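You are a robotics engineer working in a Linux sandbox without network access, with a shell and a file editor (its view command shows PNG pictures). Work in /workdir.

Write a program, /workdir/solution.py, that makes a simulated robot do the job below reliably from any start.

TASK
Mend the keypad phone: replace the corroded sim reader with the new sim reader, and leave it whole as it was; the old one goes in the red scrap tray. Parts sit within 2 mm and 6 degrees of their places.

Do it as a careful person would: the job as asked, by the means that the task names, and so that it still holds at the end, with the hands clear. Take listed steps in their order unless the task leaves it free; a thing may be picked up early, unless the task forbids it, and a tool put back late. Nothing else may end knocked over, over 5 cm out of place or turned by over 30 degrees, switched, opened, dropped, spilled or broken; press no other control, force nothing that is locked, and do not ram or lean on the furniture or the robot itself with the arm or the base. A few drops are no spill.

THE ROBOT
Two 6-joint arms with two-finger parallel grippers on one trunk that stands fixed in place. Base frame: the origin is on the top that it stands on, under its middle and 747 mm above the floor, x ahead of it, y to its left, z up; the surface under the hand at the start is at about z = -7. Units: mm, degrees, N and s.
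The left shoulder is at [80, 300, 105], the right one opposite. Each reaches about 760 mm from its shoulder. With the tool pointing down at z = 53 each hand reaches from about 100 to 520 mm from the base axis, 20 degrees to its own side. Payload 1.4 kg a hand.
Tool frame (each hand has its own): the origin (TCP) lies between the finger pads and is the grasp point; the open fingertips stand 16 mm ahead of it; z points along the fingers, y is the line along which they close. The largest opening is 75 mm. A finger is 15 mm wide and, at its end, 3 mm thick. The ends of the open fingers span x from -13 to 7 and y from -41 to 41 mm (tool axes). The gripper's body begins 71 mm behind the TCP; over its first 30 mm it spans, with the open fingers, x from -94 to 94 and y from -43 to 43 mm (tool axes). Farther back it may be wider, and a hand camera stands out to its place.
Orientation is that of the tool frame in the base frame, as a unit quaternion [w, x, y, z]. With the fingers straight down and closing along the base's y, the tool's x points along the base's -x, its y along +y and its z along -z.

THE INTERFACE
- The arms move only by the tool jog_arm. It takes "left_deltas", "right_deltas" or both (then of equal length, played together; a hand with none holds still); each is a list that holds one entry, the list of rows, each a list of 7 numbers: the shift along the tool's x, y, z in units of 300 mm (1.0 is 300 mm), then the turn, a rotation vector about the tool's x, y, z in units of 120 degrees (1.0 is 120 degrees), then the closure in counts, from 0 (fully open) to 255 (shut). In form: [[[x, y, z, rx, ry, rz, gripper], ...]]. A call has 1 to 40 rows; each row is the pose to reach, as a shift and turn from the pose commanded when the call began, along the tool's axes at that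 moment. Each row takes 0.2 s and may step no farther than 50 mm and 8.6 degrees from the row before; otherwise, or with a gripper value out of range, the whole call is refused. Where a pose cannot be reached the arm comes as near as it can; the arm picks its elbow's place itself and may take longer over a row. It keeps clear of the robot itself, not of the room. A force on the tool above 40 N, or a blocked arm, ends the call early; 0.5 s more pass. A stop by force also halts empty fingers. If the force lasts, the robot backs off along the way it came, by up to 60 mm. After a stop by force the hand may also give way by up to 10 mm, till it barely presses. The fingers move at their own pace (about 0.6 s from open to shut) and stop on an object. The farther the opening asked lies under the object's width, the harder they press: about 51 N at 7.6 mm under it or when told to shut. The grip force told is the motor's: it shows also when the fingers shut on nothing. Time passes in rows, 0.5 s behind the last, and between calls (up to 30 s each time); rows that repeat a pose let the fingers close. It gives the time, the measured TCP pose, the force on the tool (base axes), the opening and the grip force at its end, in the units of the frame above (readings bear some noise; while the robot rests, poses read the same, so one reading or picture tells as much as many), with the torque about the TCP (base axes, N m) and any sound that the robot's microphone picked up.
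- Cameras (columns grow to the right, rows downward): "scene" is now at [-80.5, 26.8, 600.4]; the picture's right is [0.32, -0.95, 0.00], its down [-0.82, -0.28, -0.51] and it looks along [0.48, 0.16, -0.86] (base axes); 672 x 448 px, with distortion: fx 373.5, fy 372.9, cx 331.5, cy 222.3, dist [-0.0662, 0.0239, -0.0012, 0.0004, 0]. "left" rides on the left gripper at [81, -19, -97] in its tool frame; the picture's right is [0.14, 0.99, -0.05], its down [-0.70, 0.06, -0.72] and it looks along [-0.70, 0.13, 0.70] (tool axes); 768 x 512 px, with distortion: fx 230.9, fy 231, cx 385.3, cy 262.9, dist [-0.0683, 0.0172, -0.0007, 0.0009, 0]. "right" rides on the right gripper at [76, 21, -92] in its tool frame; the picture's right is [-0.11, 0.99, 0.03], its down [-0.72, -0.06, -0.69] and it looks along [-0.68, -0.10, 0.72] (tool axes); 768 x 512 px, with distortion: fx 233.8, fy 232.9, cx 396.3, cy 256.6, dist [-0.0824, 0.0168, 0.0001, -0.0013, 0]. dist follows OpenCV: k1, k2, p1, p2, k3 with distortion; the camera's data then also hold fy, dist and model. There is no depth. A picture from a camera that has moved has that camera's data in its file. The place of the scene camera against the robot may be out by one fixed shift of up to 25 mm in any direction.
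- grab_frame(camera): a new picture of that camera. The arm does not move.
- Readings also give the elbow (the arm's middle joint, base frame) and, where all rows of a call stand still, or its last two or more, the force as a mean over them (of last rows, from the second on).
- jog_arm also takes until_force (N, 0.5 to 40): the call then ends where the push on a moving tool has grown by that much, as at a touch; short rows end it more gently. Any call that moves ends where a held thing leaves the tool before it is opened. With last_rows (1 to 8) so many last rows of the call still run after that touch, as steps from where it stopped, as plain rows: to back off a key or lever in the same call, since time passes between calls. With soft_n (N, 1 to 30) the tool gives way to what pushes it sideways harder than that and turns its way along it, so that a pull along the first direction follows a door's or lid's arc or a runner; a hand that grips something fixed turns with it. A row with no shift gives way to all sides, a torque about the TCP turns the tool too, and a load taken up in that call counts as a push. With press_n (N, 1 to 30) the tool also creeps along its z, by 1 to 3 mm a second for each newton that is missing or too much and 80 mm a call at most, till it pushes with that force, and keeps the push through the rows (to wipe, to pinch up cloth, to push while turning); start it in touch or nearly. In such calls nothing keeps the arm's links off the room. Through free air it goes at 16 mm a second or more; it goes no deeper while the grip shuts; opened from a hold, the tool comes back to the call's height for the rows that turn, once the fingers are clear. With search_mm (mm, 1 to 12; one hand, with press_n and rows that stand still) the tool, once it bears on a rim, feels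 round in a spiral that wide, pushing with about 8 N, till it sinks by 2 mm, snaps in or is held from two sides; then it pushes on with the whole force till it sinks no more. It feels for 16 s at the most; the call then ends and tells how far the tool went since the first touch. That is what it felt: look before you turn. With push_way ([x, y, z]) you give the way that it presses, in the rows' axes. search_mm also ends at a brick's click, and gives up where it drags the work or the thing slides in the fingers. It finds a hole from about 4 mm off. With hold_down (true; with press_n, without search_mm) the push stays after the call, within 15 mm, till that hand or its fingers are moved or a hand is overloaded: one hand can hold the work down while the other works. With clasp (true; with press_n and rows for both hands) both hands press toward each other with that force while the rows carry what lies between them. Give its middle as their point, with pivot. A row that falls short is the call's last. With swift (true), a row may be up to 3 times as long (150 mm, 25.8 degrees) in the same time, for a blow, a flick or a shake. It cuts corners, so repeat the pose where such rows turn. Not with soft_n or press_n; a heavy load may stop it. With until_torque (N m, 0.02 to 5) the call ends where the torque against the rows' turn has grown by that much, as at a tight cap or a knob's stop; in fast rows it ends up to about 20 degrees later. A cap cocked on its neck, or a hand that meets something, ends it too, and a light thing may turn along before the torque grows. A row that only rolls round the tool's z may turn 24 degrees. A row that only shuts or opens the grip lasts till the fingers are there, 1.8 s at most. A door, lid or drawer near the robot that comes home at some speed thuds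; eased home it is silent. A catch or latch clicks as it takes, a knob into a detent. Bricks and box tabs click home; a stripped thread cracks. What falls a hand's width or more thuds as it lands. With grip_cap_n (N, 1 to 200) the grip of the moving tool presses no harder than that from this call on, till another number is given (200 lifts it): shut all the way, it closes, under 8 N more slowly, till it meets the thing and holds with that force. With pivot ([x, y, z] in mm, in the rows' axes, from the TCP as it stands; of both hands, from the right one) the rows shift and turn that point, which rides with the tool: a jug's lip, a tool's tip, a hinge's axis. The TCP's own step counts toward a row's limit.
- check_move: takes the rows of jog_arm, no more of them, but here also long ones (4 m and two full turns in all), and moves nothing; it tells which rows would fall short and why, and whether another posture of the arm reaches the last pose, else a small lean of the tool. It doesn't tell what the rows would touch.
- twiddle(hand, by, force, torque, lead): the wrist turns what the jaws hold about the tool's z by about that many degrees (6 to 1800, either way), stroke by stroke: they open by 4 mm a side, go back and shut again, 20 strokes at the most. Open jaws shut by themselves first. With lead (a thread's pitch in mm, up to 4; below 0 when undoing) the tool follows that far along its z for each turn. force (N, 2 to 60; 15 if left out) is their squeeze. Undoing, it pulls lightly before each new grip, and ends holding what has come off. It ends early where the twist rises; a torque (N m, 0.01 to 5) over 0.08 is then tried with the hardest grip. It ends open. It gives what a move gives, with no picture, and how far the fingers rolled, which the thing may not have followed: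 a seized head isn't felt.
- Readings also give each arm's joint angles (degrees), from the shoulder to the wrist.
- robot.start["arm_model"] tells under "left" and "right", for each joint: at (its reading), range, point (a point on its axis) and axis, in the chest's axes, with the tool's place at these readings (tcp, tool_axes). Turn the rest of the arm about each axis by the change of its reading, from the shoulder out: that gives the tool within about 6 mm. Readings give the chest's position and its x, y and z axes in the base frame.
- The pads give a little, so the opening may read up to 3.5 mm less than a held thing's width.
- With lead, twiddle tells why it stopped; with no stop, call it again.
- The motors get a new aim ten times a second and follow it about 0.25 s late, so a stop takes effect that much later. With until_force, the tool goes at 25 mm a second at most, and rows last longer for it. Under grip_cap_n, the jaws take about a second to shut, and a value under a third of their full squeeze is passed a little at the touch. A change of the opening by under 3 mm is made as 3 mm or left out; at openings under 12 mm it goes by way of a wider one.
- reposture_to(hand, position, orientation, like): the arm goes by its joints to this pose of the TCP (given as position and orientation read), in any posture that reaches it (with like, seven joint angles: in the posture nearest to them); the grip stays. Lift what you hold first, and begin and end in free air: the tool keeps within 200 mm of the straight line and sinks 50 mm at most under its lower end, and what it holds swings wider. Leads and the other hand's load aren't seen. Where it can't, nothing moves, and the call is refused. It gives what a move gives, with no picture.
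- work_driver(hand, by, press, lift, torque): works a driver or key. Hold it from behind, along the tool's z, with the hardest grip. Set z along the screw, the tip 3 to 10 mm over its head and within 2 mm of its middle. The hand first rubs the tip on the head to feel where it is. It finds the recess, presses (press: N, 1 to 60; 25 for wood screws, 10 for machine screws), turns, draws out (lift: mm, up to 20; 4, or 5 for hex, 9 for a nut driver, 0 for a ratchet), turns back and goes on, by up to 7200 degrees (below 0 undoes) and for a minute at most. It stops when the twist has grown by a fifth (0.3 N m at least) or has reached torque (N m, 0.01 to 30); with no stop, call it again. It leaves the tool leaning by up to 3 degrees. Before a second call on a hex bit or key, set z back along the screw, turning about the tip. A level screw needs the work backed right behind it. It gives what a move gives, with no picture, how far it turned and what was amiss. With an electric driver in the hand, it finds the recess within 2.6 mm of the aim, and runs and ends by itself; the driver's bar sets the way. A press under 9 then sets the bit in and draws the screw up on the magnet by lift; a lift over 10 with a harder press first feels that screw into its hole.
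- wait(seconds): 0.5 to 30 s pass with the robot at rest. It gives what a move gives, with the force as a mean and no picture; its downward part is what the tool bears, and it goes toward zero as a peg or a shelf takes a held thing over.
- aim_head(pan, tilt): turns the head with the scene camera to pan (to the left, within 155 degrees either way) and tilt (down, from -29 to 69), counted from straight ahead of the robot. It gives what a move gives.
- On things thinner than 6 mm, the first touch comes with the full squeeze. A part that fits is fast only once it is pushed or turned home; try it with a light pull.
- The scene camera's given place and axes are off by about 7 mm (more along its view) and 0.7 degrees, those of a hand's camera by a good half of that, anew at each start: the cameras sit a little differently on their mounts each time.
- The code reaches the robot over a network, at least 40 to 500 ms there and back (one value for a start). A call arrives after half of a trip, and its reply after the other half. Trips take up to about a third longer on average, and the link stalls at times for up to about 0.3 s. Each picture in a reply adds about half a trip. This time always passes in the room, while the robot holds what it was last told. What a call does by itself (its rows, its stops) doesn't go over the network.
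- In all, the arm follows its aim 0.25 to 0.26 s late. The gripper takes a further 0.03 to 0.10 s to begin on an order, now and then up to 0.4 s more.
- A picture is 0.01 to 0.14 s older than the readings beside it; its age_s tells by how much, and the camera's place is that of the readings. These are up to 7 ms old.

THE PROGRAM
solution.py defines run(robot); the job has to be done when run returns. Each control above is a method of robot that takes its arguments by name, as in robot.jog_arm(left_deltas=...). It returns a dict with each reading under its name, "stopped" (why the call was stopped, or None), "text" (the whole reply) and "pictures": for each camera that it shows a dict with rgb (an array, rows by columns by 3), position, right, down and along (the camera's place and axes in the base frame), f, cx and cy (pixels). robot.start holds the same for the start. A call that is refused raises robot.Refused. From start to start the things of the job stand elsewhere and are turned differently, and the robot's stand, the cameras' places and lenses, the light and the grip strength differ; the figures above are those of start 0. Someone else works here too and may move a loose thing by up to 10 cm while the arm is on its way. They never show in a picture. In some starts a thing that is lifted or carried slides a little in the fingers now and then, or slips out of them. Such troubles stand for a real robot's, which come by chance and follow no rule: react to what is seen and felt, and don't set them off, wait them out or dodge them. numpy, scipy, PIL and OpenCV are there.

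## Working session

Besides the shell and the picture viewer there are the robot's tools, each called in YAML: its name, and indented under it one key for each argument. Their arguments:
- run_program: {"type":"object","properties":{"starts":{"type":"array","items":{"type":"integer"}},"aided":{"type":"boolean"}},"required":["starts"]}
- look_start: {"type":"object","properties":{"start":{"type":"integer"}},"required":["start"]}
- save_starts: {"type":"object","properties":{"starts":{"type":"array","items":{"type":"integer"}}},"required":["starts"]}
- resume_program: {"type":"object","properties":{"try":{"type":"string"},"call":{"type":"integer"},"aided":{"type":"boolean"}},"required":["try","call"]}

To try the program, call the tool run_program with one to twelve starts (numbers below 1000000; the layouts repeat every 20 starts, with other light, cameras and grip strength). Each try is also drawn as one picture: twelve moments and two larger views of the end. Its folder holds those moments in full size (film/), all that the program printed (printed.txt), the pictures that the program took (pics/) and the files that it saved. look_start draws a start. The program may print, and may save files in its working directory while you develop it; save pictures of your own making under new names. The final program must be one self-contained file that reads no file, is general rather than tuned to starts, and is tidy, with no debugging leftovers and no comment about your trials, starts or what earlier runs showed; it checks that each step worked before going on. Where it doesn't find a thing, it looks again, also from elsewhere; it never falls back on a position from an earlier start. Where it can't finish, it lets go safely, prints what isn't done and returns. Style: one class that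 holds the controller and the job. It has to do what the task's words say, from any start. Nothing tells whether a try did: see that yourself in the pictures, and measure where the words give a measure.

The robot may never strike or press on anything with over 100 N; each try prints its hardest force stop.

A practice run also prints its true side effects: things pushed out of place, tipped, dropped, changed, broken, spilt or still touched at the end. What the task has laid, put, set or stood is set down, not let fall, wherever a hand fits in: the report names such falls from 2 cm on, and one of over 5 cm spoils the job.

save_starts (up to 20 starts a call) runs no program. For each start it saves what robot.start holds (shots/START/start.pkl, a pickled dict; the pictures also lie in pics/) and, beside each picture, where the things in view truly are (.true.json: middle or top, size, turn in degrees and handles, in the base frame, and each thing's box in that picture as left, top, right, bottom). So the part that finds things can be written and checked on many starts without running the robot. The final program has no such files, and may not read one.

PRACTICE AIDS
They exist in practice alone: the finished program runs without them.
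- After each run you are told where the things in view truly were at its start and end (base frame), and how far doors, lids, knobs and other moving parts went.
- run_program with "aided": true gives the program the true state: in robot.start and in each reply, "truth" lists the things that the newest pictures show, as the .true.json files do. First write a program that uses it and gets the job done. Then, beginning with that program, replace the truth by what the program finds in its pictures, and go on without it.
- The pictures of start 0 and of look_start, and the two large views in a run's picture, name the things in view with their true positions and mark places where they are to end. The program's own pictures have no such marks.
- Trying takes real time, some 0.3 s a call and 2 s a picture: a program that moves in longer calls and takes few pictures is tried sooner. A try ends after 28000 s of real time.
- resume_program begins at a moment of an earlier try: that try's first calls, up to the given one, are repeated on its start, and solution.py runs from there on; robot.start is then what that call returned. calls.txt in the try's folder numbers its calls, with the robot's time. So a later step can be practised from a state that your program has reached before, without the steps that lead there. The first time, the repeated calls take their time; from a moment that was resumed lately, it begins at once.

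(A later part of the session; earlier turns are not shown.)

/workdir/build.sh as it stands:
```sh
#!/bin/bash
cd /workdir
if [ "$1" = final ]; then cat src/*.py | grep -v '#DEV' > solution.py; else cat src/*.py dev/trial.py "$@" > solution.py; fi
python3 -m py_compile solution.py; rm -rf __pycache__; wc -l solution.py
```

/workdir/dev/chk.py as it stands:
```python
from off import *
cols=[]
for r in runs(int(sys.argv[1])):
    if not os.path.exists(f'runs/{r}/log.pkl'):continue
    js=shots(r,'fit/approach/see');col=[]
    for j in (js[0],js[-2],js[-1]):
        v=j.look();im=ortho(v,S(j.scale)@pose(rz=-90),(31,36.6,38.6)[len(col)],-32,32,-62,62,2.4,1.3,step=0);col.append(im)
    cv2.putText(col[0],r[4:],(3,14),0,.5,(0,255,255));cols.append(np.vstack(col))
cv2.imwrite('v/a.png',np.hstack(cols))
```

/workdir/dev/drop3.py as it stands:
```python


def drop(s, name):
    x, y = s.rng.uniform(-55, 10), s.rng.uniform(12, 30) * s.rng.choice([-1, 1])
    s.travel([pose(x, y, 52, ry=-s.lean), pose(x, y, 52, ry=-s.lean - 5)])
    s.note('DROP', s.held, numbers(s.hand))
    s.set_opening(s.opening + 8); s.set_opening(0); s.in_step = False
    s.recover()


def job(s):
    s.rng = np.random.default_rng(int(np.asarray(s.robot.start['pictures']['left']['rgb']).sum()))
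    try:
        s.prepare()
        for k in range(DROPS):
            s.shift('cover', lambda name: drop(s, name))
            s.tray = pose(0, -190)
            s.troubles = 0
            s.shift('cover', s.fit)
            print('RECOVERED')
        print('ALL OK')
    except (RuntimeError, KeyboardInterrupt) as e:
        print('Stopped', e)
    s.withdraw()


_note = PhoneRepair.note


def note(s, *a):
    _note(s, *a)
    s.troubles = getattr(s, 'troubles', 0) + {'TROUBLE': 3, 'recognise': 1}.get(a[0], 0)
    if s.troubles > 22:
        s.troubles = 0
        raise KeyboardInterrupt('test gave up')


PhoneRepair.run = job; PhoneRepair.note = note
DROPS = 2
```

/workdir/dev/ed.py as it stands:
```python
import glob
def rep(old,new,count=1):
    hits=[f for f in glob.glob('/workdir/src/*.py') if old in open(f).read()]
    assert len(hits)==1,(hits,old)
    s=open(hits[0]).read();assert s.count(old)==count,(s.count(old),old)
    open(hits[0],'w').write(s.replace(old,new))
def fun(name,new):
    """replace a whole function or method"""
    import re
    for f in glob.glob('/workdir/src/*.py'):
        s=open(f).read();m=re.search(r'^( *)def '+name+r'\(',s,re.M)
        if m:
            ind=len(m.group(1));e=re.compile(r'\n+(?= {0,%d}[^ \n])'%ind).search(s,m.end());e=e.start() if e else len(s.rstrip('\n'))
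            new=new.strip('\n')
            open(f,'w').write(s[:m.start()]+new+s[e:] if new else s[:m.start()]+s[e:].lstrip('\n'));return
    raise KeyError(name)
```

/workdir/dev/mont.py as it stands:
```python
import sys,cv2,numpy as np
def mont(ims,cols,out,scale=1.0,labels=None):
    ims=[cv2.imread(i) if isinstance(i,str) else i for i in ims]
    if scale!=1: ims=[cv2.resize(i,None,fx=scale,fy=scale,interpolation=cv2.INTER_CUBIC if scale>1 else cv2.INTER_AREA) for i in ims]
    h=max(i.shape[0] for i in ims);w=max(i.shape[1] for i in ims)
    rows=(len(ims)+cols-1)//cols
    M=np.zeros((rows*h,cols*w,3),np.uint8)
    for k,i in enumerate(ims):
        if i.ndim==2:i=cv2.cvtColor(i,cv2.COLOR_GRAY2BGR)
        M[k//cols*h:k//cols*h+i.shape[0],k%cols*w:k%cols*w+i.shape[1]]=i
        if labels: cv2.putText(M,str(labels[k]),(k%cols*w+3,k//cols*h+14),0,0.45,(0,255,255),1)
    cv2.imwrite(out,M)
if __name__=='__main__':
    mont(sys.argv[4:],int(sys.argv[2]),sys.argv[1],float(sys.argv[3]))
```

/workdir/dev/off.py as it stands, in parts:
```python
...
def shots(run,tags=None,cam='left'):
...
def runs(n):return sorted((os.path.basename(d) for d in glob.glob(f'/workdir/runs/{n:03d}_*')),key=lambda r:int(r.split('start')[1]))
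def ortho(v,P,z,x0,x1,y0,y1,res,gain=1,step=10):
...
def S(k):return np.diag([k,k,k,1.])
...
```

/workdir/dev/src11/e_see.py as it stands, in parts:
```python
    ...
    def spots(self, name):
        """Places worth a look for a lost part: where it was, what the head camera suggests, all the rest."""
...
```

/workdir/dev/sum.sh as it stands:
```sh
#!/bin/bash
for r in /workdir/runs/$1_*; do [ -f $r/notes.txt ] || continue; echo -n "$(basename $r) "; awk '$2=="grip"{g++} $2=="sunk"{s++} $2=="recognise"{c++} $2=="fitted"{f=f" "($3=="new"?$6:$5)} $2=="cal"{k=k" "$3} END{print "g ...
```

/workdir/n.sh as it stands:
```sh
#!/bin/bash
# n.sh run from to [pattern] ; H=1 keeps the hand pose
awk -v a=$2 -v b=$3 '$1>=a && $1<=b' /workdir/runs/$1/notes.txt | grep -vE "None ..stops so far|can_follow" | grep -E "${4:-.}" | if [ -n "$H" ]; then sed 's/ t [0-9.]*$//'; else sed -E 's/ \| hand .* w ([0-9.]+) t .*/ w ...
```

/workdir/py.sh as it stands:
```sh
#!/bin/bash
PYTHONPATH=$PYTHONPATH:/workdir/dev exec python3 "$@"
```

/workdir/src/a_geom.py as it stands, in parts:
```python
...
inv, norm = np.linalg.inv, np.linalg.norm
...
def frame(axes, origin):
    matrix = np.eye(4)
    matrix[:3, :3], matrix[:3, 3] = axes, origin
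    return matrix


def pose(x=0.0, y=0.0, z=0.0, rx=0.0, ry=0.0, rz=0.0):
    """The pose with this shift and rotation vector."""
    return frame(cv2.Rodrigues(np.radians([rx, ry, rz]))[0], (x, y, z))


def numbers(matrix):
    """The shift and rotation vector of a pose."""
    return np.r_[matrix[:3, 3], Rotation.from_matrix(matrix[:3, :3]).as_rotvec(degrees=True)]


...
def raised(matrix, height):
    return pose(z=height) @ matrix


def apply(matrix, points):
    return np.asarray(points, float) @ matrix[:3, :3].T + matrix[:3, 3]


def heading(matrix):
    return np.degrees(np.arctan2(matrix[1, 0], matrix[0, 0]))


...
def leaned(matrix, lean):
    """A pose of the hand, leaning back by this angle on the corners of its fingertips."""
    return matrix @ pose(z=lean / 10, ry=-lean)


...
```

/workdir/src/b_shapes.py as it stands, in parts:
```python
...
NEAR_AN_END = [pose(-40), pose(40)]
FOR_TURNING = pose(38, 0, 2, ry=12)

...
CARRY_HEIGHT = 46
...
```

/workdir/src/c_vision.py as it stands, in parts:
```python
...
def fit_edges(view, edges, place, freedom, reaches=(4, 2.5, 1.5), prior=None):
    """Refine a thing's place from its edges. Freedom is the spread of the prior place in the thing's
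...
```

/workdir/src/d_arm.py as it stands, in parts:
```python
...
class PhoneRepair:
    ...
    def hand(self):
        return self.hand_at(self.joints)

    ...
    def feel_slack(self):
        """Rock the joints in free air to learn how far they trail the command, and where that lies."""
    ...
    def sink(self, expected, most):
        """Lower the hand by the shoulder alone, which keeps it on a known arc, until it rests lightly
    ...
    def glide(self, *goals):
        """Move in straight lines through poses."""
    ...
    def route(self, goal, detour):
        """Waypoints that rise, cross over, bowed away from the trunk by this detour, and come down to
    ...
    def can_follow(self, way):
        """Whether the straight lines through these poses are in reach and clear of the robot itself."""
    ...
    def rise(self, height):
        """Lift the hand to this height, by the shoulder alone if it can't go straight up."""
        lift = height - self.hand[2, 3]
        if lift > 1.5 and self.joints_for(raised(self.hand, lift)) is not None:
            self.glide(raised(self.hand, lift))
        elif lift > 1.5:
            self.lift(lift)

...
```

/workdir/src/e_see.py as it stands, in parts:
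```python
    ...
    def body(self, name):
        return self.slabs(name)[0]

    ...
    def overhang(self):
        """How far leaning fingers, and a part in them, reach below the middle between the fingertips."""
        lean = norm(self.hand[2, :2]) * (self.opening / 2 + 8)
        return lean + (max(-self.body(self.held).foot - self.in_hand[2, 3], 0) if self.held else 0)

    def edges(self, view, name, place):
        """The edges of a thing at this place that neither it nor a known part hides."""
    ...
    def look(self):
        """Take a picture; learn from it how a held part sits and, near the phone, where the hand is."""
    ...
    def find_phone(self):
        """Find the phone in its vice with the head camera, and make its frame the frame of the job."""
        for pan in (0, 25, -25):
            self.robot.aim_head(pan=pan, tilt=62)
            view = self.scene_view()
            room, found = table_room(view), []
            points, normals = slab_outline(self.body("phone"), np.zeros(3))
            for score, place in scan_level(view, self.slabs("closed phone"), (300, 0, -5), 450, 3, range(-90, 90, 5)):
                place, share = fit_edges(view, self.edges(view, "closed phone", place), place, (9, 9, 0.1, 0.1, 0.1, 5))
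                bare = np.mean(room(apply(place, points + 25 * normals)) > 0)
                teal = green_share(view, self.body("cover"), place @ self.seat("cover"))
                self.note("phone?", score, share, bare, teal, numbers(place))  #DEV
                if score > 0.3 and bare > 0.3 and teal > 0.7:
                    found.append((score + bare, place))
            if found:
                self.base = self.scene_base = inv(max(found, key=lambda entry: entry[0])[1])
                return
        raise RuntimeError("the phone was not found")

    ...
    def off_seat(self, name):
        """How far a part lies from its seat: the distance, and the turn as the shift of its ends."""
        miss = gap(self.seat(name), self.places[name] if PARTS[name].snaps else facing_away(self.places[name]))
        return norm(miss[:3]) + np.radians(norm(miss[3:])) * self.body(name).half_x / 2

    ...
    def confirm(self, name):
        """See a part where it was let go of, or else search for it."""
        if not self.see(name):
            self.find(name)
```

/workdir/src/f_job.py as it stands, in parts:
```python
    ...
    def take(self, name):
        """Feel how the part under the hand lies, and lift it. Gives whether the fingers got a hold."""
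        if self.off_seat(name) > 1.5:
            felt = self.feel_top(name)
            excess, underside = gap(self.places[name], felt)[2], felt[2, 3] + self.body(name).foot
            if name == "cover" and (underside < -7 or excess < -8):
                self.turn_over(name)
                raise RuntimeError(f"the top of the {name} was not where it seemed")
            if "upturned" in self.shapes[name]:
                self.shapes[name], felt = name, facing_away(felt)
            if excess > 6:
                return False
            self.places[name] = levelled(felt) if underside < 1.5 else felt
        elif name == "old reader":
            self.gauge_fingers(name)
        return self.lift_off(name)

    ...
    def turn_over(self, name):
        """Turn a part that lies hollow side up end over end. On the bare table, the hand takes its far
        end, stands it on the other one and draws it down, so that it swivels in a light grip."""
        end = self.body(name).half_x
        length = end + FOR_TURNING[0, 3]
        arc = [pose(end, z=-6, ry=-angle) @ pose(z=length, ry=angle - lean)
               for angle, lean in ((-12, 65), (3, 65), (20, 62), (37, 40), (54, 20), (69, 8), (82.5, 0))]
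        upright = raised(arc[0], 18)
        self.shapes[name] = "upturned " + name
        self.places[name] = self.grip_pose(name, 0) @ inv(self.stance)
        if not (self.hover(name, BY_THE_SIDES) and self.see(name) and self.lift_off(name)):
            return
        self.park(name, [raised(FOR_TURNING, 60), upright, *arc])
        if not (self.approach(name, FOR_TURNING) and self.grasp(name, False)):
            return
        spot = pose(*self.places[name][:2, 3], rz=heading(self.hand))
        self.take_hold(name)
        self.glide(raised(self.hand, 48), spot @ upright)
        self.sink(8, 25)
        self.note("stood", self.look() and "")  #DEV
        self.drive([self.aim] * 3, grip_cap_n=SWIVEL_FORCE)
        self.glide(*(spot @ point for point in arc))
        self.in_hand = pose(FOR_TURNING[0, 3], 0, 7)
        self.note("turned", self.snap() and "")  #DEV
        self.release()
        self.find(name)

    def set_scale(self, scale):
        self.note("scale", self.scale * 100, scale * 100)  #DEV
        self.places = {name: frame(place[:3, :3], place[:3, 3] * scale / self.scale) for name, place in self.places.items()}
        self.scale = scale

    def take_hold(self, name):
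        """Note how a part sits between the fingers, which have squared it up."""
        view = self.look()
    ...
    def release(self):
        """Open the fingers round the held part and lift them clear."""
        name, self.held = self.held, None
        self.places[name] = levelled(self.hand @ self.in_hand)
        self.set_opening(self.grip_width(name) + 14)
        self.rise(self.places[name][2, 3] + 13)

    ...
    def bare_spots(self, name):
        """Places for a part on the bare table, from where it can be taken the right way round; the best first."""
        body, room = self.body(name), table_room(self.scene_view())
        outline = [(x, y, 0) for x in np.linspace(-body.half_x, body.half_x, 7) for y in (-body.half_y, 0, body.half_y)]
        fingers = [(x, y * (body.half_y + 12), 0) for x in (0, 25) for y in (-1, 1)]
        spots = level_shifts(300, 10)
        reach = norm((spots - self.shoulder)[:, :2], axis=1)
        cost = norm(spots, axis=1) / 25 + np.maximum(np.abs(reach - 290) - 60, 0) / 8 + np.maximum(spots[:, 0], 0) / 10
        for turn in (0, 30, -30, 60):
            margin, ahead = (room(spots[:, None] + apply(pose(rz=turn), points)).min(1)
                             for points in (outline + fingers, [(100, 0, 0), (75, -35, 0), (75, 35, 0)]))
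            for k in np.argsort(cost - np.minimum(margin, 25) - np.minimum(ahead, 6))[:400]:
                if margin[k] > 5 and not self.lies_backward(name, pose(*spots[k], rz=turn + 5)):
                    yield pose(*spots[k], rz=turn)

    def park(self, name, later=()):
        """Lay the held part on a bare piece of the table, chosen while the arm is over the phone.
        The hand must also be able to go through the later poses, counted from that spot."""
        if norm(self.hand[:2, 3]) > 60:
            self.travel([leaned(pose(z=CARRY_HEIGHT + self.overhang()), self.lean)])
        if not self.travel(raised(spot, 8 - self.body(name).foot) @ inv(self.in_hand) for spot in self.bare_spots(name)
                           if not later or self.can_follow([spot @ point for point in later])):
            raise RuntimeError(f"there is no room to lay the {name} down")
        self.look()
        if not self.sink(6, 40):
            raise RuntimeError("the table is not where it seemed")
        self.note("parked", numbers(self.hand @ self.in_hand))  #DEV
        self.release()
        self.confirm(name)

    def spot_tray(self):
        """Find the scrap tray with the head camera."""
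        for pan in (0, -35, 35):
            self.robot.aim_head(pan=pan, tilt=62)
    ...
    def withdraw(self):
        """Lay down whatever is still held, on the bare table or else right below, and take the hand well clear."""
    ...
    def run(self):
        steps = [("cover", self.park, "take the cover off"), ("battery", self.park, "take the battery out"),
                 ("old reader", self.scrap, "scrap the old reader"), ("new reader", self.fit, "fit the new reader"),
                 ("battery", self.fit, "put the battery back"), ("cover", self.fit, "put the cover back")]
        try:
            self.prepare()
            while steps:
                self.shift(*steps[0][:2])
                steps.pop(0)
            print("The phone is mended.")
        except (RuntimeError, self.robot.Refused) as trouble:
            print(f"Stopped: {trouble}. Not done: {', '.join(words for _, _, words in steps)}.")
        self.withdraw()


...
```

```bash
cd /workdir && cp -r src dev/src26 && cat > dev/p28.py <<'E'
from ed import *
rep("FOR_TURNING = pose(38, 0, 2, ry=12)","FOR_TURNING = pose(38, 0, 3, ry=20)")
rep("((-12, 65), (3, 65), (20, 62),","((-4, 65), (4, 65), (20, 62),")
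rep('''        cost = norm(spots, axis=1) / 25 + np.maximum(np.abs(reach - 290) - 60, 0) / 8 + np.maximum(spots[:, 0], 0) / 10
''','''        strains = (np.abs(reach - 290) - 60, spots[:, 0], 120 - apply(inv(self.base), spots)[:, 0])
        cost = norm(spots, axis=1) / 25 + np.maximum(strains, 0).sum(0) / 9
''')
fun("park",'''
    def park(self, name, later=()):
        """Lay the held part on a bare piece of the table, chosen while the arm is over the phone. The hand
        must have some play there, and be able to go through the later poses, counted from that spot."""
        if norm(self.hand[:2, 3]) > 60:
            self.travel([leaned(pose(z=CARRY_HEIGHT + self.overhang()), self.lean)])
        trials = ([pose(30, 0, 30), pose(-play, play), pose(-play, -play), *later] for play in (15, 4))
        if not self.travel(raised(spot, 8 - self.body(name).foot) @ inv(self.in_hand)
                           for trial in trials for spot in self.bare_spots(name)
                           if self.can_follow([spot @ point for point in trial])):
            raise RuntimeError(f"there is no room to lay the {name} down")
        self.look()
        if not self.sink(6, 40):
            raise RuntimeError("the table is not where it seemed")
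        self.note("parked", numbers(self.hand @ self.in_hand))  #DEV
        self.release()
        self.confirm(name)
''')
fun("travel",'''
    def regain_step(self):
        """After a move that ended early, go up and toward the phone until the command can be felt out anew."""
        for _ in range(3):
            if not self.in_step:
                with suppress(RuntimeError):
                    self.rise(CARRY_HEIGHT + 12)
                with suppress(RuntimeError):
                    self.glide(pose(*np.clip(-self.hand[:2, 3], -35, 35)) @ self.hand)
                self.feel_slack()

    def travel(self, goals):
        """Go, over everything on the table, to the first of these poses that the arm can reach."""
        self.regain_step()
        for goal in goals:
            way = self.route(goal, 0) or self.route(goal, 80)
            if way:
                self.glide(*way)
                return True
        return False
''')
E
./py.sh dev/p28.py; ./build.sh
```

```text
1589 solution.py
```

run_program:
  starts: [537,533,528,529,521,524,526,530,532,535,539,525]

```text
start 537: the program ran to its end; ended at 438 s after 286 calls; force stops 0; side effects: none; picture: runs/028_start537/film.png
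truly, at the start (base frame, mm): new sim reader middle [284.0, 261.0, 11.0], turned -85.0 degrees; teal back cover middle [211.0, 100.0, 26.0], turned -97.0 degrees; scrap top [204.0, -85.0, -2.0], turned -107.0 degrees; spares rest middle [280.0, 304.0, 2.0], turned -85.0 degrees; leaflet middle [468.0, 140.0, 134.0], turned -95.0 degrees; red scrap tray middle [204.0, -85.0, 6.0], turned -107.0 degrees
truly, at the end (base frame, mm): teal back cover middle [211.0, 100.0, 26.0], turned -97.0 degrees; corroded sim reader middle [198.0, -68.0, -1.0], turned -90.0 degrees; scrap top [204.0, -85.0, -2.0], turned -107.0 degrees; red scrap tray middle [204.0, -85.0, 6.0], turned -107.0 degrees; spares rest middle [280.0, 304.0, 2.0], turned -85.0 degrees; leaflet middle [468.0, 140.0, 134.0], turned -95.0 degrees; power bank lid middle [105.0, -799.0, 13.0], turned -97.0 degrees; lid rest middle [105.0, -799.0, 2.0], turned -97.0 degrees
The phone is mended.

start 533: the program ran to its end; ended at 497 s after 362 calls; force stops 0; side effects: none; picture: runs/028_start533/film.png
truly, at the start (base frame, mm): new sim reader middle [241.0, 395.0, 14.0], turned -48.0 degrees; teal back cover middle [175.0, 186.0, 31.0], turned -76.0 degrees; scrap top [226.0, 3.0, 0.0], turned -77.0 degrees; spares rest middle [211.0, 428.0, 4.0], turned -48.0 degrees; leaflet middle [439.0, 115.0, 122.0], turned -68.0 degrees; red scrap tray middle [226.0, 3.0, 8.0], turned -77.0 degrees; power bank lid middle [393.0, -692.0, 13.0], turned -76.0 degrees; lid rest middle [393.0, -692.0, 3.0], turned -76.0 degrees
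truly, at the end (base frame, mm): teal back cover middle [175.0, 186.0, 31.0], turned -76.0 degrees; corroded sim reader middle [218.0, 18.0, 2.0], turned -90.0 degrees; scrap top [226.0, 3.0, 0.0], turned -77.0 degrees; red scrap tray middle [226.0, 3.0, 8.0], turned -77.0 degrees; leaflet middle [439.0, 115.0, 122.0], turned -68.0 degrees; spares rest middle [211.0, 428.0, 4.0], turned -48.0 degrees; power bank lid middle [393.0, -692.0, 13.0], turned -76.0 degrees; lid rest middle [393.0, -692.0, 3.0], turned -76.0 degrees; purple cell middle [268.0, -745.0, 33.0], turned -68.0 degrees; purple cell middle [218.0, -758.0, 33.0], turned -80.0 degrees; purple cell middle [279.0, -791.0, 33.0], turned -57.0 degrees; purple cell middle [229.0, -803.0, 33.0], turned -72.0 degrees; cell stand middle [260.0, -821.0, 5.0], turned -76.0 degrees; purple cell middle [290.0, -837.0, 33.0], turned -60.0 degrees; purple cell middle [240.0, -850.0, 33.0], turned -75.0 degrees
The phone is mended.

start 528: the program ran to its end; ended at 453 s after 319 calls; force stops 0; side effects: none; picture: runs/028_start528/film.png
truly, at the start (base frame, mm): new sim reader middle [236.0, 86.0, 17.0], turned -55.0 degrees; teal back cover middle [302.0, -21.0, 32.0], turned -81.0 degrees; scrap top [278.0, -128.0, 3.0], turned -179.0 degrees; red scrap tray middle [278.0, -128.0, 11.0], turned -179.0 degrees; leaflet middle [508.0, 50.0, 125.0], turned -92.0 degrees; spares rest middle [209.0, 126.0, 7.0], turned -55.0 degrees
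truly, at the end (base frame, mm): teal back cover middle [302.0, -21.0, 32.0], turned -82.0 degrees; corroded sim reader middle [275.0, -116.0, 5.0], turned -61.0 degrees; scrap top [278.0, -128.0, 3.0], turned -179.0 degrees; red scrap tray middle [278.0, -128.0, 11.0], turned -179.0 degrees; spares rest middle [209.0, 126.0, 7.0], turned -55.0 degrees; leaflet middle [508.0, 50.0, 125.0], turned -92.0 degrees
The phone is mended.

start 529: the program ran to its end; ended at 486 s after 320 calls; force stops 0; side effects: none; picture: runs/028_start529/film.png
truly, at the start (base frame, mm): new sim reader middle [169.0, 89.0, 14.0], turned -62.0 degrees; teal back cover middle [305.0, -40.0, 29.0], turned -77.0 degrees; scrap top [359.0, -227.0, 1.0], turned -72.0 degrees; red scrap tray middle [359.0, -227.0, 9.0], turned -72.0 degrees; leaflet middle [563.0, 68.0, 129.0], turned -79.0 degrees; spares rest middle [147.0, 130.0, 5.0], turned -62.0 degrees
truly, at the end (base frame, mm): teal back cover middle [305.0, -40.0, 29.0], turned -77.0 degrees; corroded sim reader middle [359.0, -220.0, 3.0], turned -43.0 degrees; scrap top [359.0, -227.0, 1.0], turned -72.0 degrees; red scrap tray middle [359.0, -227.0, 9.0], turned -72.0 degrees; spares rest middle [147.0, 130.0, 5.0], turned -62.0 degrees; leaflet middle [563.0, 68.0, 129.0], turned -79.0 degrees
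The phone is mended.

start 521: the program ran to its end; ended at 409 s after 308 calls; force stops 0; side effects: none; picture: runs/028_start521/film.png
truly, at the start (base frame, mm): new sim reader middle [253.0, 248.0, 11.0], turned -115.0 degrees; teal back cover middle [296.0, 79.0, 25.0], turned -101.0 degrees; scrap top [270.0, -122.0, -3.0], turned -100.0 degrees; spares rest middle [273.0, 292.0, 1.0], turned -115.0 degrees; red scrap tray middle [270.0, -122.0, 5.0], turned -100.0 degrees; leaflet middle [527.0, 70.0, 123.0], turned -99.0 degrees
truly, at the end (base frame, mm): teal back cover middle [296.0, 79.0, 25.0], turned -101.0 degrees; corroded sim reader middle [268.0, -110.0, -1.0], turned -60.0 degrees; scrap top [270.0, -122.0, -3.0], turned -100.0 degrees; leaflet middle [527.0, 70.0, 123.0], turned -99.0 degrees; red scrap tray middle [270.0, -122.0, 5.0], turned -100.0 degrees; spares rest middle [273.0, 292.0, 1.0], turned -115.0 degrees
The phone is mended.

start 524: the program ran to its end; ended at 489 s after 289 calls; force stops 0; side effects: none; picture: runs/028_start524/film.png
truly, at the start (base frame, mm): new sim reader middle [307.0, 210.0, 17.0], turned -87.0 degrees; teal back cover middle [284.0, 14.0, 32.0], turned -120.0 degrees; scrap top [192.0, -140.0, 2.0], turned -120.0 degrees; spares rest middle [305.0, 256.0, 6.0], turned -87.0 degrees; red scrap tray middle [192.0, -140.0, 11.0], turned -120.0 degrees; leaflet middle [534.0, 4.0, 125.0], turned -119.0 degrees
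truly, at the end (base frame, mm): teal back cover middle [284.0, 14.0, 32.0], turned -120.0 degrees; corroded sim reader middle [189.0, -132.0, 4.0], turned -91.0 degrees; scrap top [192.0, -140.0, 2.0], turned -120.0 degrees; red scrap tray middle [192.0, -140.0, 11.0], turned -120.0 degrees; leaflet middle [534.0, 4.0, 125.0], turned -119.0 degrees; spares rest middle [305.0, 256.0, 6.0], turned -87.0 degrees
The phone is mended.

start 526: the program ran to its end; ended at 431 s after 295 calls; force stops 0; side effects: none; picture: runs/028_start526/film.png
truly, at the start (base frame, mm): teal back cover middle [222.0, 214.0, 25.0], turned -88.0 degrees; scrap top [241.0, 23.0, -3.0], turned -81.0 degrees; leaflet middle [478.0, 215.0, 125.0], turned -90.0 degrees; red scrap tray middle [241.0, 23.0, 5.0], turned -81.0 degrees; spares rest middle [219.0, 439.0, 1.0], turned -100.0 degrees
truly, at the end (base frame, mm): teal back cover middle [222.0, 214.0, 25.0], turned -88.0 degrees; corroded sim reader middle [234.0, 36.0, -1.0], turned -90.0 degrees; scrap top [241.0, 23.0, -3.0], turned -81.0 degrees; red scrap tray middle [241.0, 23.0, 5.0], turned -81.0 degrees; leaflet middle [478.0, 215.0, 125.0], turned -90.0 degrees; spares rest middle [219.0, 439.0, 1.0], turned -100.0 degrees; power bank lid middle [260.0, -690.0, 11.0], turned -88.0 degrees; lid rest middle [260.0, -690.0, 1.0], turned -88.0 degrees; silver sleeve middle [265.0, -840.0, 31.0], turned -88.0 degrees
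The phone is mended.

start 530: the program ran to its end; ended at 528 s after 310 calls; force stops 0; side effects: none; picture: runs/028_start530/film.png
truly, at the start (base frame, mm): new sim reader middle [180.0, 87.0, 13.0], turned -111.0 degrees; teal back cover middle [314.0, -25.0, 29.0], turned -78.0 degrees; scrap top [355.0, -200.0, -1.0], turned -77.0 degrees; red scrap tray middle [355.0, -200.0, 8.0], turned -77.0 degrees; leaflet middle [521.0, -43.0, 129.0], turned -83.0 degrees; spares rest middle [197.0, 132.0, 3.0], turned -111.0 degrees
truly, at the end (base frame, mm): teal back cover middle [314.0, -25.0, 29.0], turned -78.0 degrees; corroded sim reader middle [356.0, -189.0, 1.0], turned -61.0 degrees; scrap top [355.0, -200.0, -1.0], turned -77.0 degrees; leaflet middle [521.0, -43.0, 129.0], turned -83.0 degrees; red scrap tray middle [355.0, -200.0, 8.0], turned -77.0 degrees; spares rest middle [197.0, 132.0, 3.0], turned -111.0 degrees
The phone is mended.

start 532: the program ran to its end; ended at 450 s after 295 calls; force stops 0; side effects: none; picture: runs/028_start532/film.png
truly, at the start (base frame, mm): new sim reader middle [263.0, 142.0, 9.0], turned -92.0 degrees; teal back cover middle [307.0, -3.0, 25.0], turned -76.0 degrees; scrap top [365.0, -181.0, -6.0], turned -63.0 degrees; red scrap tray middle [365.0, -181.0, 2.0], turned -63.0 degrees; spares rest middle [265.0, 184.0, -1.0], turned -92.0 degrees; leaflet middle [575.0, 50.0, 114.0], turned -80.0 degrees
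truly, at the end (base frame, mm): teal back cover middle [307.0, -3.0, 25.0], turned -76.0 degrees; corroded sim reader middle [360.0, -164.0, -4.0], turned -60.0 degrees; scrap top [365.0, -181.0, -6.0], turned -63.0 degrees; red scrap tray middle [365.0, -181.0, 2.0], turned -63.0 degrees; spares rest middle [265.0, 184.0, -1.0], turned -92.0 degrees; leaflet middle [575.0, 50.0, 114.0], turned -80.0 degrees
The phone is mended.

start 535: the program ran to its end; ended at 466 s after 286 calls; force stops 0; side effects: none; picture: runs/028_start535/film.png
truly, at the start (base frame, mm): new sim reader middle [151.0, 96.0, 13.0], turned -96.0 degrees; teal back cover middle [300.0, -31.0, 30.0], turned -76.0 degrees; scrap top [350.0, -245.0, 0.0], turned -87.0 degrees; red scrap tray middle [350.0, -245.0, 8.0], turned -87.0 degrees; spares rest middle [157.0, 141.0, 3.0], turned -96.0 degrees; leaflet middle [596.0, -44.0, 132.0], turned -82.0 degrees
truly, at the end (base frame, mm): teal back cover middle [300.0, -31.0, 30.0], turned -76.0 degrees; corroded sim reader middle [348.0, -239.0, 2.0], turned -42.0 degrees; scrap top [350.0, -245.0, 0.0], turned -87.0 degrees; red scrap tray middle [350.0, -245.0, 8.0], turned -87.0 degrees; spares rest middle [157.0, 141.0, 3.0], turned -96.0 degrees; leaflet middle [596.0, -44.0, 132.0], turned -82.0 degrees
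The phone is mended.

start 539: the program ran to its end; ended at 429 s after 319 calls; force stops 0; side effects: none; picture: runs/028_start539/film.png
truly, at the start (base frame, mm): new sim reader middle [338.0, 165.0, 9.0], turned -81.0 degrees; teal back cover middle [266.0, 55.0, 24.0], turned -86.0 degrees; scrap top [293.0, -132.0, -5.0], turned -90.0 degrees; spares rest middle [331.0, 209.0, -1.0], turned -81.0 degrees; red scrap tray middle [293.0, -132.0, 4.0], turned -90.0 degrees; leaflet middle [557.0, 86.0, 135.0], turned -90.0 degrees
truly, at the end (base frame, mm): teal back cover middle [266.0, 55.0, 24.0], turned -86.0 degrees; corroded sim reader middle [291.0, -122.0, -3.0], turned -61.0 degrees; scrap top [293.0, -132.0, -5.0], turned -90.0 degrees; spares rest middle [331.0, 209.0, -1.0], turned -81.0 degrees; red scrap tray middle [293.0, -132.0, 4.0], turned -90.0 degrees; leaflet middle [557.0, 86.0, 135.0], turned -90.0 degrees
The phone is mended.

start 525: the program ran to its end; ended at 462 s after 290 calls; force stops 0; side effects: none; picture: runs/028_start525/film.png
truly, at the start (base frame, mm): new sim reader middle [265.0, 133.0, 10.0], turned -45.0 degrees; teal back cover middle [319.0, -7.0, 25.0], turned -79.0 degrees; scrap top [364.0, -193.0, -3.0], turned -84.0 degrees; red scrap tray middle [364.0, -193.0, 6.0], turned -84.0 degrees; spares rest middle [235.0, 163.0, 1.0], turned -45.0 degrees; leaflet middle [512.0, 89.0, 116.0], turned -68.0 degrees
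truly, at the end (base frame, mm): teal back cover middle [319.0, -7.0, 25.0], turned -78.0 degrees; corroded sim reader middle [361.0, -183.0, -1.0], turned -42.0 degrees; scrap top [364.0, -193.0, -3.0], turned -84.0 degrees; leaflet middle [512.0, 89.0, 116.0], turned -68.0 degrees; red scrap tray middle [364.0, -193.0, 6.0], turned -84.0 degrees; spares rest middle [235.0, 163.0, 1.0], turned -45.0 degrees
The phone is mended.
```

```bash
cd /workdir && cp -r src dev/src28 && dev/sum.sh 028 | sed 's/ cal .*//'; for r in runs/028_*; do awk -v r=$(basename $r) '$2=="phone" && $3<0.8{printf "%s:%s=%s ", r,$1,$3} $2=="held" && $3<0.6{printf "held %s:%s=%s ", r,$1,$3}' $r/notes.txt; done; echo; ./py.sh dev/chk.py 028; cat > dev/t1.py <<'E'
from off import *
for r in runs(28):
    js=shots(r,'park/confirm/see');print(r[9:],[((inv(j.base)@j.hand)[:2,3].round().astype(int).tolist(),j.hand[:2,3].round().astype(int).tolist(),round(heading(j.hand))) for j in js[:2]])
E
./py.sh dev/t1.py
```

```text
028_start521 grips 6 sunk 3 recog 2 fitted  0.34 2.76 0.51
028_start524 grips 6 sunk 3 recog 1 fitted  0.24 0.72 0.21
028_start525 grips 6 sunk 3 recog 1 fitted  0.30 1.17 0.39
028_start526 grips 6 sunk 3 recog 1 fitted  0.34 0.76 0.36
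028_start528 grips 6 sunk 3 recog 1 fitted  0.29 0.50 0.72
028_start529 grips 6 sunk 3 recog 2 fitted  0.25 0.65 1.14
028_start530 grips 6 sunk 3 recog 2 fitted  0.32 0.73 0.28
028_start532 grips 6 sunk 3 recog 1 fitted  0.31 0.58 0.65
028_start533 grips 6 sunk 3 recog 1 fitted  0.43 0.62 1.15
028_start535 grips 6 sunk 3 recog 2 fitted  0.37 0.51 0.43
028_start537 grips 6 sunk 3 recog 2 fitted  0.19 0.49 0.51
028_start539 grips 6 sunk 3 recog 2 fitted  0.33 0.75 0.35

521 [([152, 3], [-122, -95], 0), ([144, 114], [-152, 11], -1)]
524 [([96, 83], [-205, -35], 0), ([130, -25], [-121, -113], 0)]
525 [([148, 35], [-161, 84], 0), ([118, -59], [-208, -2], 0)]
526 [([82, 115], [-139, -94], 0), ([109, -65], [-119, -275], 0)]
528 [([105, -82], [-197, -33], 0), ([284, 215], [26, 233], 0)]
529 [([323, 86], [36, 122], 0), ([131, -31], [-178, 55], -1)]
530 [([108, -88], [-208, -16], 0), ([295, 99], [16, 124], 1)]
532 [([134, 51], [-141, 95], 0), ([106, -69], [-197, -14], 0)]
533 [([105, -94], [-141, -253], 0), ([115, 77], [-91, -90], -1)]
535 [([297, 109], [37, 133], 0), ([111, -22], [-177, 56], 0)]
537 [([193, 192], [-44, 91], 0), ([133, 24], [-81, -83], 0)]
539 [([131, -53], [-129, -94], 0), ([155, 147], [-91, 104], 0)]
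```

View /workdir/v/a.png

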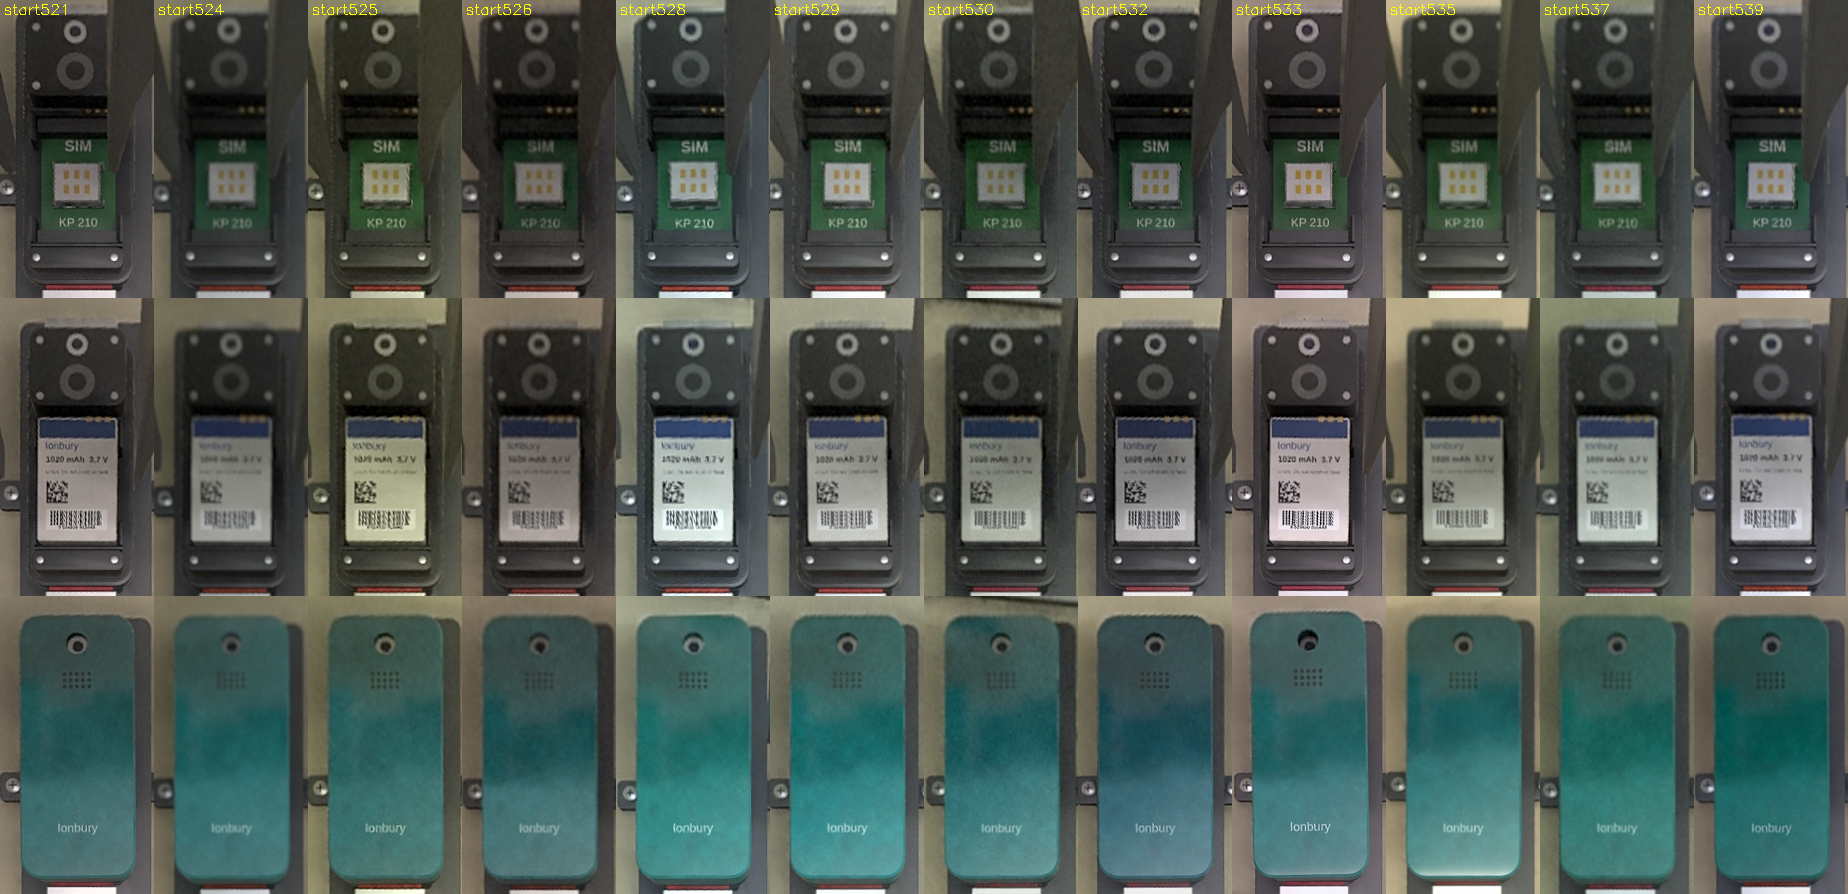

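```bash
cd /workdir && n=$(grep "fitted battery" runs/028_start521/notes.txt | cut -d' ' -f1); ./n.sh 028_start521 $((n-16)) $n "sunk|press|see|fitted|!"; n=$(grep "fitted cover" runs/028_start533/notes.txt | cut -d' ' -f1); ./n.sh 028_start533 $((n-40)) $n "sunk|pressed|see|fitted|!"; ./build.sh final; awk 'length>120{print FILENAME":"FNR": "length}' solution.py; cat > dev/lint.py <<'E'
import ast,re
src=open('/workdir/solution.py').read();t=ast.parse(src)
names=[n.name for n in ast.walk(t) if isinstance(n,(ast.FunctionDef,ast.ClassDef))]
names+=[x.id for n in t.body if isinstance(n,ast.Assign) for tg in n.targets for x in ast.walk(tg) if isinstance(x,ast.Name)]
names+=[(a.asname or a.name) for n in t.body if isinstance(n,(ast.Import,ast.ImportFrom)) for a in n.names]
for n in names:
    if len(re.findall(r'\b'+n+r'\b',src))<2:print('unused',n)
for f in ast.walk(t):
    if isinstance(f,ast.FunctionDef):
        st={x.id for x in ast.walk(f) if isinstance(x,ast.Name) and isinstance(x.ctx,ast.Store)}|{a.arg for a in f.args.args}
        ld={x.id for x in ast.walk(f) if isinstance(x,ast.Name) and isinstance(x.ctx,ast.Load)}
        u=st-ld-{'_','self'}
        if u:print(f.name,'unused locals',u)
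at={x.attr for x in ast.walk(t) if isinstance(x,ast.Attribute) and isinstance(x.value,ast.Name) and x.value.id=='self' and isinstance(x.ctx,ast.Store)}
al={x.attr for x in ast.walk(t) if isinstance(x,ast.Attribute) and isinstance(x.value,ast.Name) and x.value.id=='self' and isinstance(x.ctx,ast.Load)}
print('set only',at-al,'undefined',al-at-set(names))
print('no docstring',[f.name for f in ast.walk(t) if isinstance(f,ast.FunctionDef) and not ast.get_docstring(f)])
E
./py.sh dev/lint.py
```

```text
236 sunk battery [-2.26 0.27 2.13 -0.22 -2.20 -0.30] w30.70
237 press 7 w30.70
238 press 12 w30.70
239 press 17 w30.70
240 ! shift/fit/press None ['heard: snap']
240 press 22 w30.70
242 pressed battery True [-1.65 0.03 0.72 -0.01 -2.66 -0.22] w30.70
248 see battery 0.90 1.41 0.06 [-14.57 -0.04 36.22 -0.66 -2.98 -0.69] [-0.15 -0.07 0.34 -0.67 -2.98 -0.47] w45.80
248 fitted battery True 2.76 [-1.81 -0.04 1.05 -0.66 -2.98 -0.69] w45.80
332 sunk cover [0.38 0.33 2.14 0.95 1.17 0.61] w49.90
340 pressed cover False [0.74 0.38 0.11 1.16 -0.29 0.71] w49.90
346 see cover 0.86 1.39 0.99 [0.28 -0.10 40.90 -0.05 -0.29 0.81] [-0.46 -0.48 0.55 -0.05 -0.29 0.10] w65.00
359 ! shift/fit/press_home/press None ['heard: snap']
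361 fitted cover True 1.15 [0.28 -0.10 0.65 -0.05 -0.29 0.81] w4.20
1515 solution.py
solution.py:1286: 124
unused __init__
find_phone unused locals {'share'}
set only set() undefined set()
no docstring ['frame', 'raised', 'apply', 'heading', 'levelled', 'tilt', 'unit', 'patch', 'disc', 'contacts', 'shell', 'finger_corners', 'in_sight', 'sample', 'subset', 'level_shifts', 'finger_mask', 'run', 'shares', 'room_at', '__init__', 'read_hand', 'jacobian', 'joints', 'hand', 'opening', 'shoulder', 'slabs', 'body', 'seat', 'scene_view', 'forget', 'grip_width', 'lost_hold', 'check_grip', 'set_scale', 'run', 'misses', 'fit', 'misses', 'entry']
```

```bash
cd /workdir && cat > dev/cmp.py <<'E'
from off import *
# battery before removal against after refit, and old reader against new one, in the phone's frame
for r in runs(int(sys.argv[1])):
    js=shots(r,'approach/see');a=[j for j in js if 'cover' in j.places and j.off_seat('cover')>20 and norm(j.hand[:2,3])<40][0]
    b=[j for j in js if 'fit/' in j.tag][-2];ims=[]
    for j in (a,b):
        v=j.look();ims.append(cv2.cvtColor(ortho(v,S(j.scale),36.65,-36,10,-13,13,8,step=0),cv2.COLOR_BGR2GRAY).astype(np.float32))
    W=np.eye(2,3,dtype=np.float32);c,W=cv2.findTransformECC(*ims,W,cv2.MOTION_EUCLIDEAN,(3,200,1e-6),None,5)
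    m=np.array([*np.array(ims[0].shape[::-1])/2,1]);print(r[9:],'match %.2f'%c,'shift mm',(W@m-m[:2])/8,'turn %.1f'%np.degrees(W[1,0]))
E
./py.sh dev/cmp.py 28
```

```text
521 match 0.97 shift mm [0.05 0.  ] turn 0.3
524 match 0.99 shift mm [-0.02 -0.03] turn 0.4
525 match 0.95 shift mm [ 0.02 -0.01] turn -0.1
526 match 0.98 shift mm [ 0.04 -0.05] turn 0.1
528 match 0.95 shift mm [-0.08  0.01] turn 0.5
529 match 0.98 shift mm [ 0.03 -0.02] turn -0.8
530 match 0.98 shift mm [0.04 0.01] turn 0.1
532 match 0.98 shift mm [-0.03  0.04] turn 0.3
533 match 0.98 shift mm [0.06 0.02] turn 0.5
535 match 0.98 shift mm [ 0.28 -0.08] turn -0.4
537 match 0.99 shift mm [-0.   -0.01] turn -0.2
539 match 0.97 shift mm [ 0.63 -0.01] turn 0.0
```

```bash
cd /workdir && cat > dev/p29.py <<'E'
from ed import *
rep('''                place, share = fit_edges(view, self.edges(view, "closed phone", place), place, (9, 9, 0.1, 0.1, 0.1, 5))
''','''                place = fit_edges(view, self.edges(view, "closed phone", place), place, (9, 9, 0.1, 0.1, 0.1, 5))[0]
''')
rep('''"phone?", score, share, bare''','''"phone?", score, bare''')
fun("set_scale",'''
    def set_scale(self, scale):
        """Take the phone and its parts to be this many times their nominal size."""
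        self.note("scale", self.scale * 100, scale * 100)  #DEV
        growth, self.scale = scale / self.scale, scale
        self.places = {name: frame(place[:3, :3], place[:3, 3] * growth) for name, place in self.places.items()}
''')
rep('''raise RuntimeError(f"the top of the {name} was not where it seemed")''','''raise RuntimeError(f"the {name} lay hollow side up")''')
rep('''for _, _, words in steps)}.")
        self.withdraw()''','''for _, _, words in steps)}.")
        finally:
            self.withdraw()''')
E
./py.sh dev/p29.py; ./build.sh dev/drop3.py
```

```text
1630 solution.py
```

run_program:
  starts: [265,233,268,264,277]
  aided: true

```text
start 265: the program ran to its end; ended at 713 s after 422 calls; force stops 0; side effects: none; picture: runs/029_start265/film.png
truly, at the start (base frame, mm): new sim reader middle [265.0, 133.0, 10.0], turned -45.0 degrees; teal back cover middle [319.0, -7.0, 25.0], turned -79.0 degrees; scrap top [364.0, -193.0, -3.0], turned -84.0 degrees; red scrap tray middle [364.0, -193.0, 6.0], turned -84.0 degrees; spares rest middle [235.0, 163.0, 1.0], turned -45.0 degrees; leaflet middle [512.0, 89.0, 116.0], turned -68.0 degrees
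truly, at the end (base frame, mm): new sim reader middle [265.0, 133.0, 10.0], turned -45.0 degrees; teal back cover middle [319.0, -7.0, 25.0], turned -79.0 degrees; scrap top [364.0, -194.0, -3.0], turned -84.0 degrees; leaflet middle [512.0, 89.0, 116.0], turned -68.0 degrees; red scrap tray middle [364.0, -194.0, 6.0], turned -84.0 degrees; spares rest middle [235.0, 163.0, 1.0], turned -45.0 degrees
Trying the cover again: the cover lay hollow side up.
Trying the cover again: the cover lay awkwardly and was first laid on the bare table.
RECOVERED
Trying the cover again: the cover lay hollow side up.
Trying the cover again: the cover lay awkwardly and was first laid on the bare table.
RECOVERED
ALL OK

start 233: the program ran to its end; ended at 688 s after 489 calls; force stops 0; side effects: none; picture: runs/029_start233/film.png
truly, at the start (base frame, mm): new sim reader middle [241.0, 395.0, 14.0], turned -48.0 degrees; teal back cover middle [175.0, 186.0, 31.0], turned -76.0 degrees; scrap top [226.0, 3.0, 0.0], turned -77.0 degrees; spares rest middle [211.0, 428.0, 4.0], turned -48.0 degrees; leaflet middle [439.0, 115.0, 122.0], turned -68.0 degrees; red scrap tray middle [226.0, 3.0, 8.0], turned -77.0 degrees; power bank lid middle [393.0, -692.0, 13.0], turned -76.0 degrees; lid rest middle [393.0, -692.0, 3.0], turned -76.0 degrees
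truly, at the end (base frame, mm): new sim reader middle [241.0, 395.0, 14.0], turned -48.0 degrees; teal back cover middle [175.0, 186.0, 31.0], turned -76.0 degrees; scrap top [226.0, 3.0, 0.0], turned -77.0 degrees; red scrap tray middle [226.0, 3.0, 8.0], turned -77.0 degrees; leaflet middle [439.0, 115.0, 122.0], turned -68.0 degrees; spares rest middle [211.0, 428.0, 4.0], turned -48.0 degrees; power bank lid middle [393.0, -692.0, 13.0], turned -76.0 degrees; lid rest middle [393.0, -692.0, 3.0], turned -76.0 degrees; purple cell middle [268.0, -745.0, 33.0], turned -68.0 degrees; purple cell middle [218.0, -758.0, 33.0], turned -80.0 degrees; purple cell middle [279.0, -791.0, 33.0], turned -57.0 degrees; purple cell middle [229.0, -803.0, 33.0], turned -72.0 degrees; cell stand middle [260.0, -821.0, 5.0], turned -76.0 degrees; purple cell middle [290.0, -837.0, 33.0], turned -60.0 degrees; purple cell middle [240.0, -850.0, 33.0], turned -75.0 degrees
RECOVERED
Trying the cover again: the cover slipped out of the fingers.
Trying the cover again: the cover lay awkwardly and was first laid on the bare table.
Trying the cover again: the fingers got no hold of the cover.
Trying the cover again: the cover lay awkwardly and was first laid on the bare table.
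RECOVERED
ALL OK

start 268: the program ran to its end; ended at 1202 s after 729 calls; force stops 0; side effects: none; picture: runs/029_start268/film.png
truly, at the start (base frame, mm): new sim reader middle [236.0, 86.0, 17.0], turned -55.0 degrees; teal back cover middle [302.0, -21.0, 32.0], turned -81.0 degrees; scrap top [278.0, -128.0, 3.0], turned -179.0 degrees; red scrap tray middle [278.0, -128.0, 11.0], turned -179.0 degrees; leaflet middle [508.0, 50.0, 125.0], turned -92.0 degrees; spares rest middle [209.0, 126.0, 7.0], turned -55.0 degrees
truly, at the end (base frame, mm): new sim reader middle [236.0, 89.0, 17.0], turned -59.0 degrees; teal back cover middle [302.0, -21.0, 32.0], turned -81.0 degrees; scrap top [277.0, -129.0, 3.0], turned -178.0 degrees; red scrap tray middle [277.0, -129.0, 11.0], turned -178.0 degrees; spares rest middle [208.0, 126.0, 7.0], turned -55.0 degrees; leaflet middle [535.0, 54.0, 125.0], turned -99.0 degrees
Trying the cover again: stopped in row 25 (left hand): the held thing left the tool; the commanded pose is now the measured one.
Trying the cover again: the cover lay hollow side up.
Trying the cover again: the cover lay awkwardly and was first laid on the bare table.
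RECOVERED
Trying the cover again: the cover lay hollow side up.
Trying the cover again: the cover lay awkwardly and was first laid on the bare table.
RECOVERED
ALL OK

start 264: the program ran to its end; ended at 574 s after 354 calls; force stops 0; side effects: none; picture: runs/029_start264/film.png
truly, at the start (base frame, mm): new sim reader middle [307.0, 210.0, 17.0], turned -87.0 degrees; teal back cover middle [284.0, 14.0, 32.0], turned -120.0 degrees; scrap top [192.0, -140.0, 2.0], turned -120.0 degrees; spares rest middle [305.0, 256.0, 6.0], turned -87.0 degrees; red scrap tray middle [192.0, -140.0, 11.0], turned -120.0 degrees; leaflet middle [534.0, 4.0, 125.0], turned -119.0 degrees
truly, at the end (base frame, mm): new sim reader middle [307.0, 210.0, 17.0], turned -87.0 degrees; teal back cover middle [284.0, 14.0, 32.0], turned -120.0 degrees; scrap top [192.0, -140.0, 2.0], turned -120.0 degrees; red scrap tray middle [192.0, -140.0, 11.0], turned -120.0 degrees; leaflet middle [534.0, 4.0, 125.0], turned -119.0 degrees; spares rest middle [305.0, 256.0, 6.0], turned -87.0 degrees
Trying the cover again: the cover lay hollow side up.
Trying the cover again: the cover lay awkwardly and was first laid on the bare table.
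RECOVERED
RECOVERED
ALL OK

start 277: the program ran to its end; ended at 901 s after 477 calls; force stops 0; side effects: none; picture: runs/029_start277/film.png
truly, at the start (base frame, mm): new sim reader middle [284.0, 261.0, 11.0], turned -85.0 degrees; teal back cover middle [211.0, 100.0, 26.0], turned -97.0 degrees; scrap top [204.0, -85.0, -2.0], turned -107.0 degrees; spares rest middle [280.0, 304.0, 2.0], turned -85.0 degrees; leaflet middle [468.0, 140.0, 134.0], turned -95.0 degrees; red scrap tray middle [204.0, -85.0, 6.0], turned -107.0 degrees
truly, at the end (base frame, mm): new sim reader middle [284.0, 261.0, 11.0], turned -85.0 degrees; teal back cover middle [211.0, 100.0, 26.0], turned -97.0 degrees; scrap top [205.0, -91.0, -2.0], turned -107.0 degrees; red scrap tray middle [205.0, -91.0, 6.0], turned -107.0 degrees; spares rest middle [280.0, 304.0, 2.0], turned -85.0 degrees; leaflet middle [468.0, 140.0, 134.0], turned -95.0 degrees; lid rest middle [105.0, -799.0, 2.0], turned -97.0 degrees
Trying the cover again: the cover lay hollow side up.
Trying the cover again: the cover lay awkwardly and was first laid on the bare table.
RECOVERED
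Trying the cover again: the cover lay hollow side up.
Trying the cover again: the cover lay hollow side up.
Trying the cover again: the cover lay awkwardly and was first laid on the bare table.
RECOVERED
ALL OK
```

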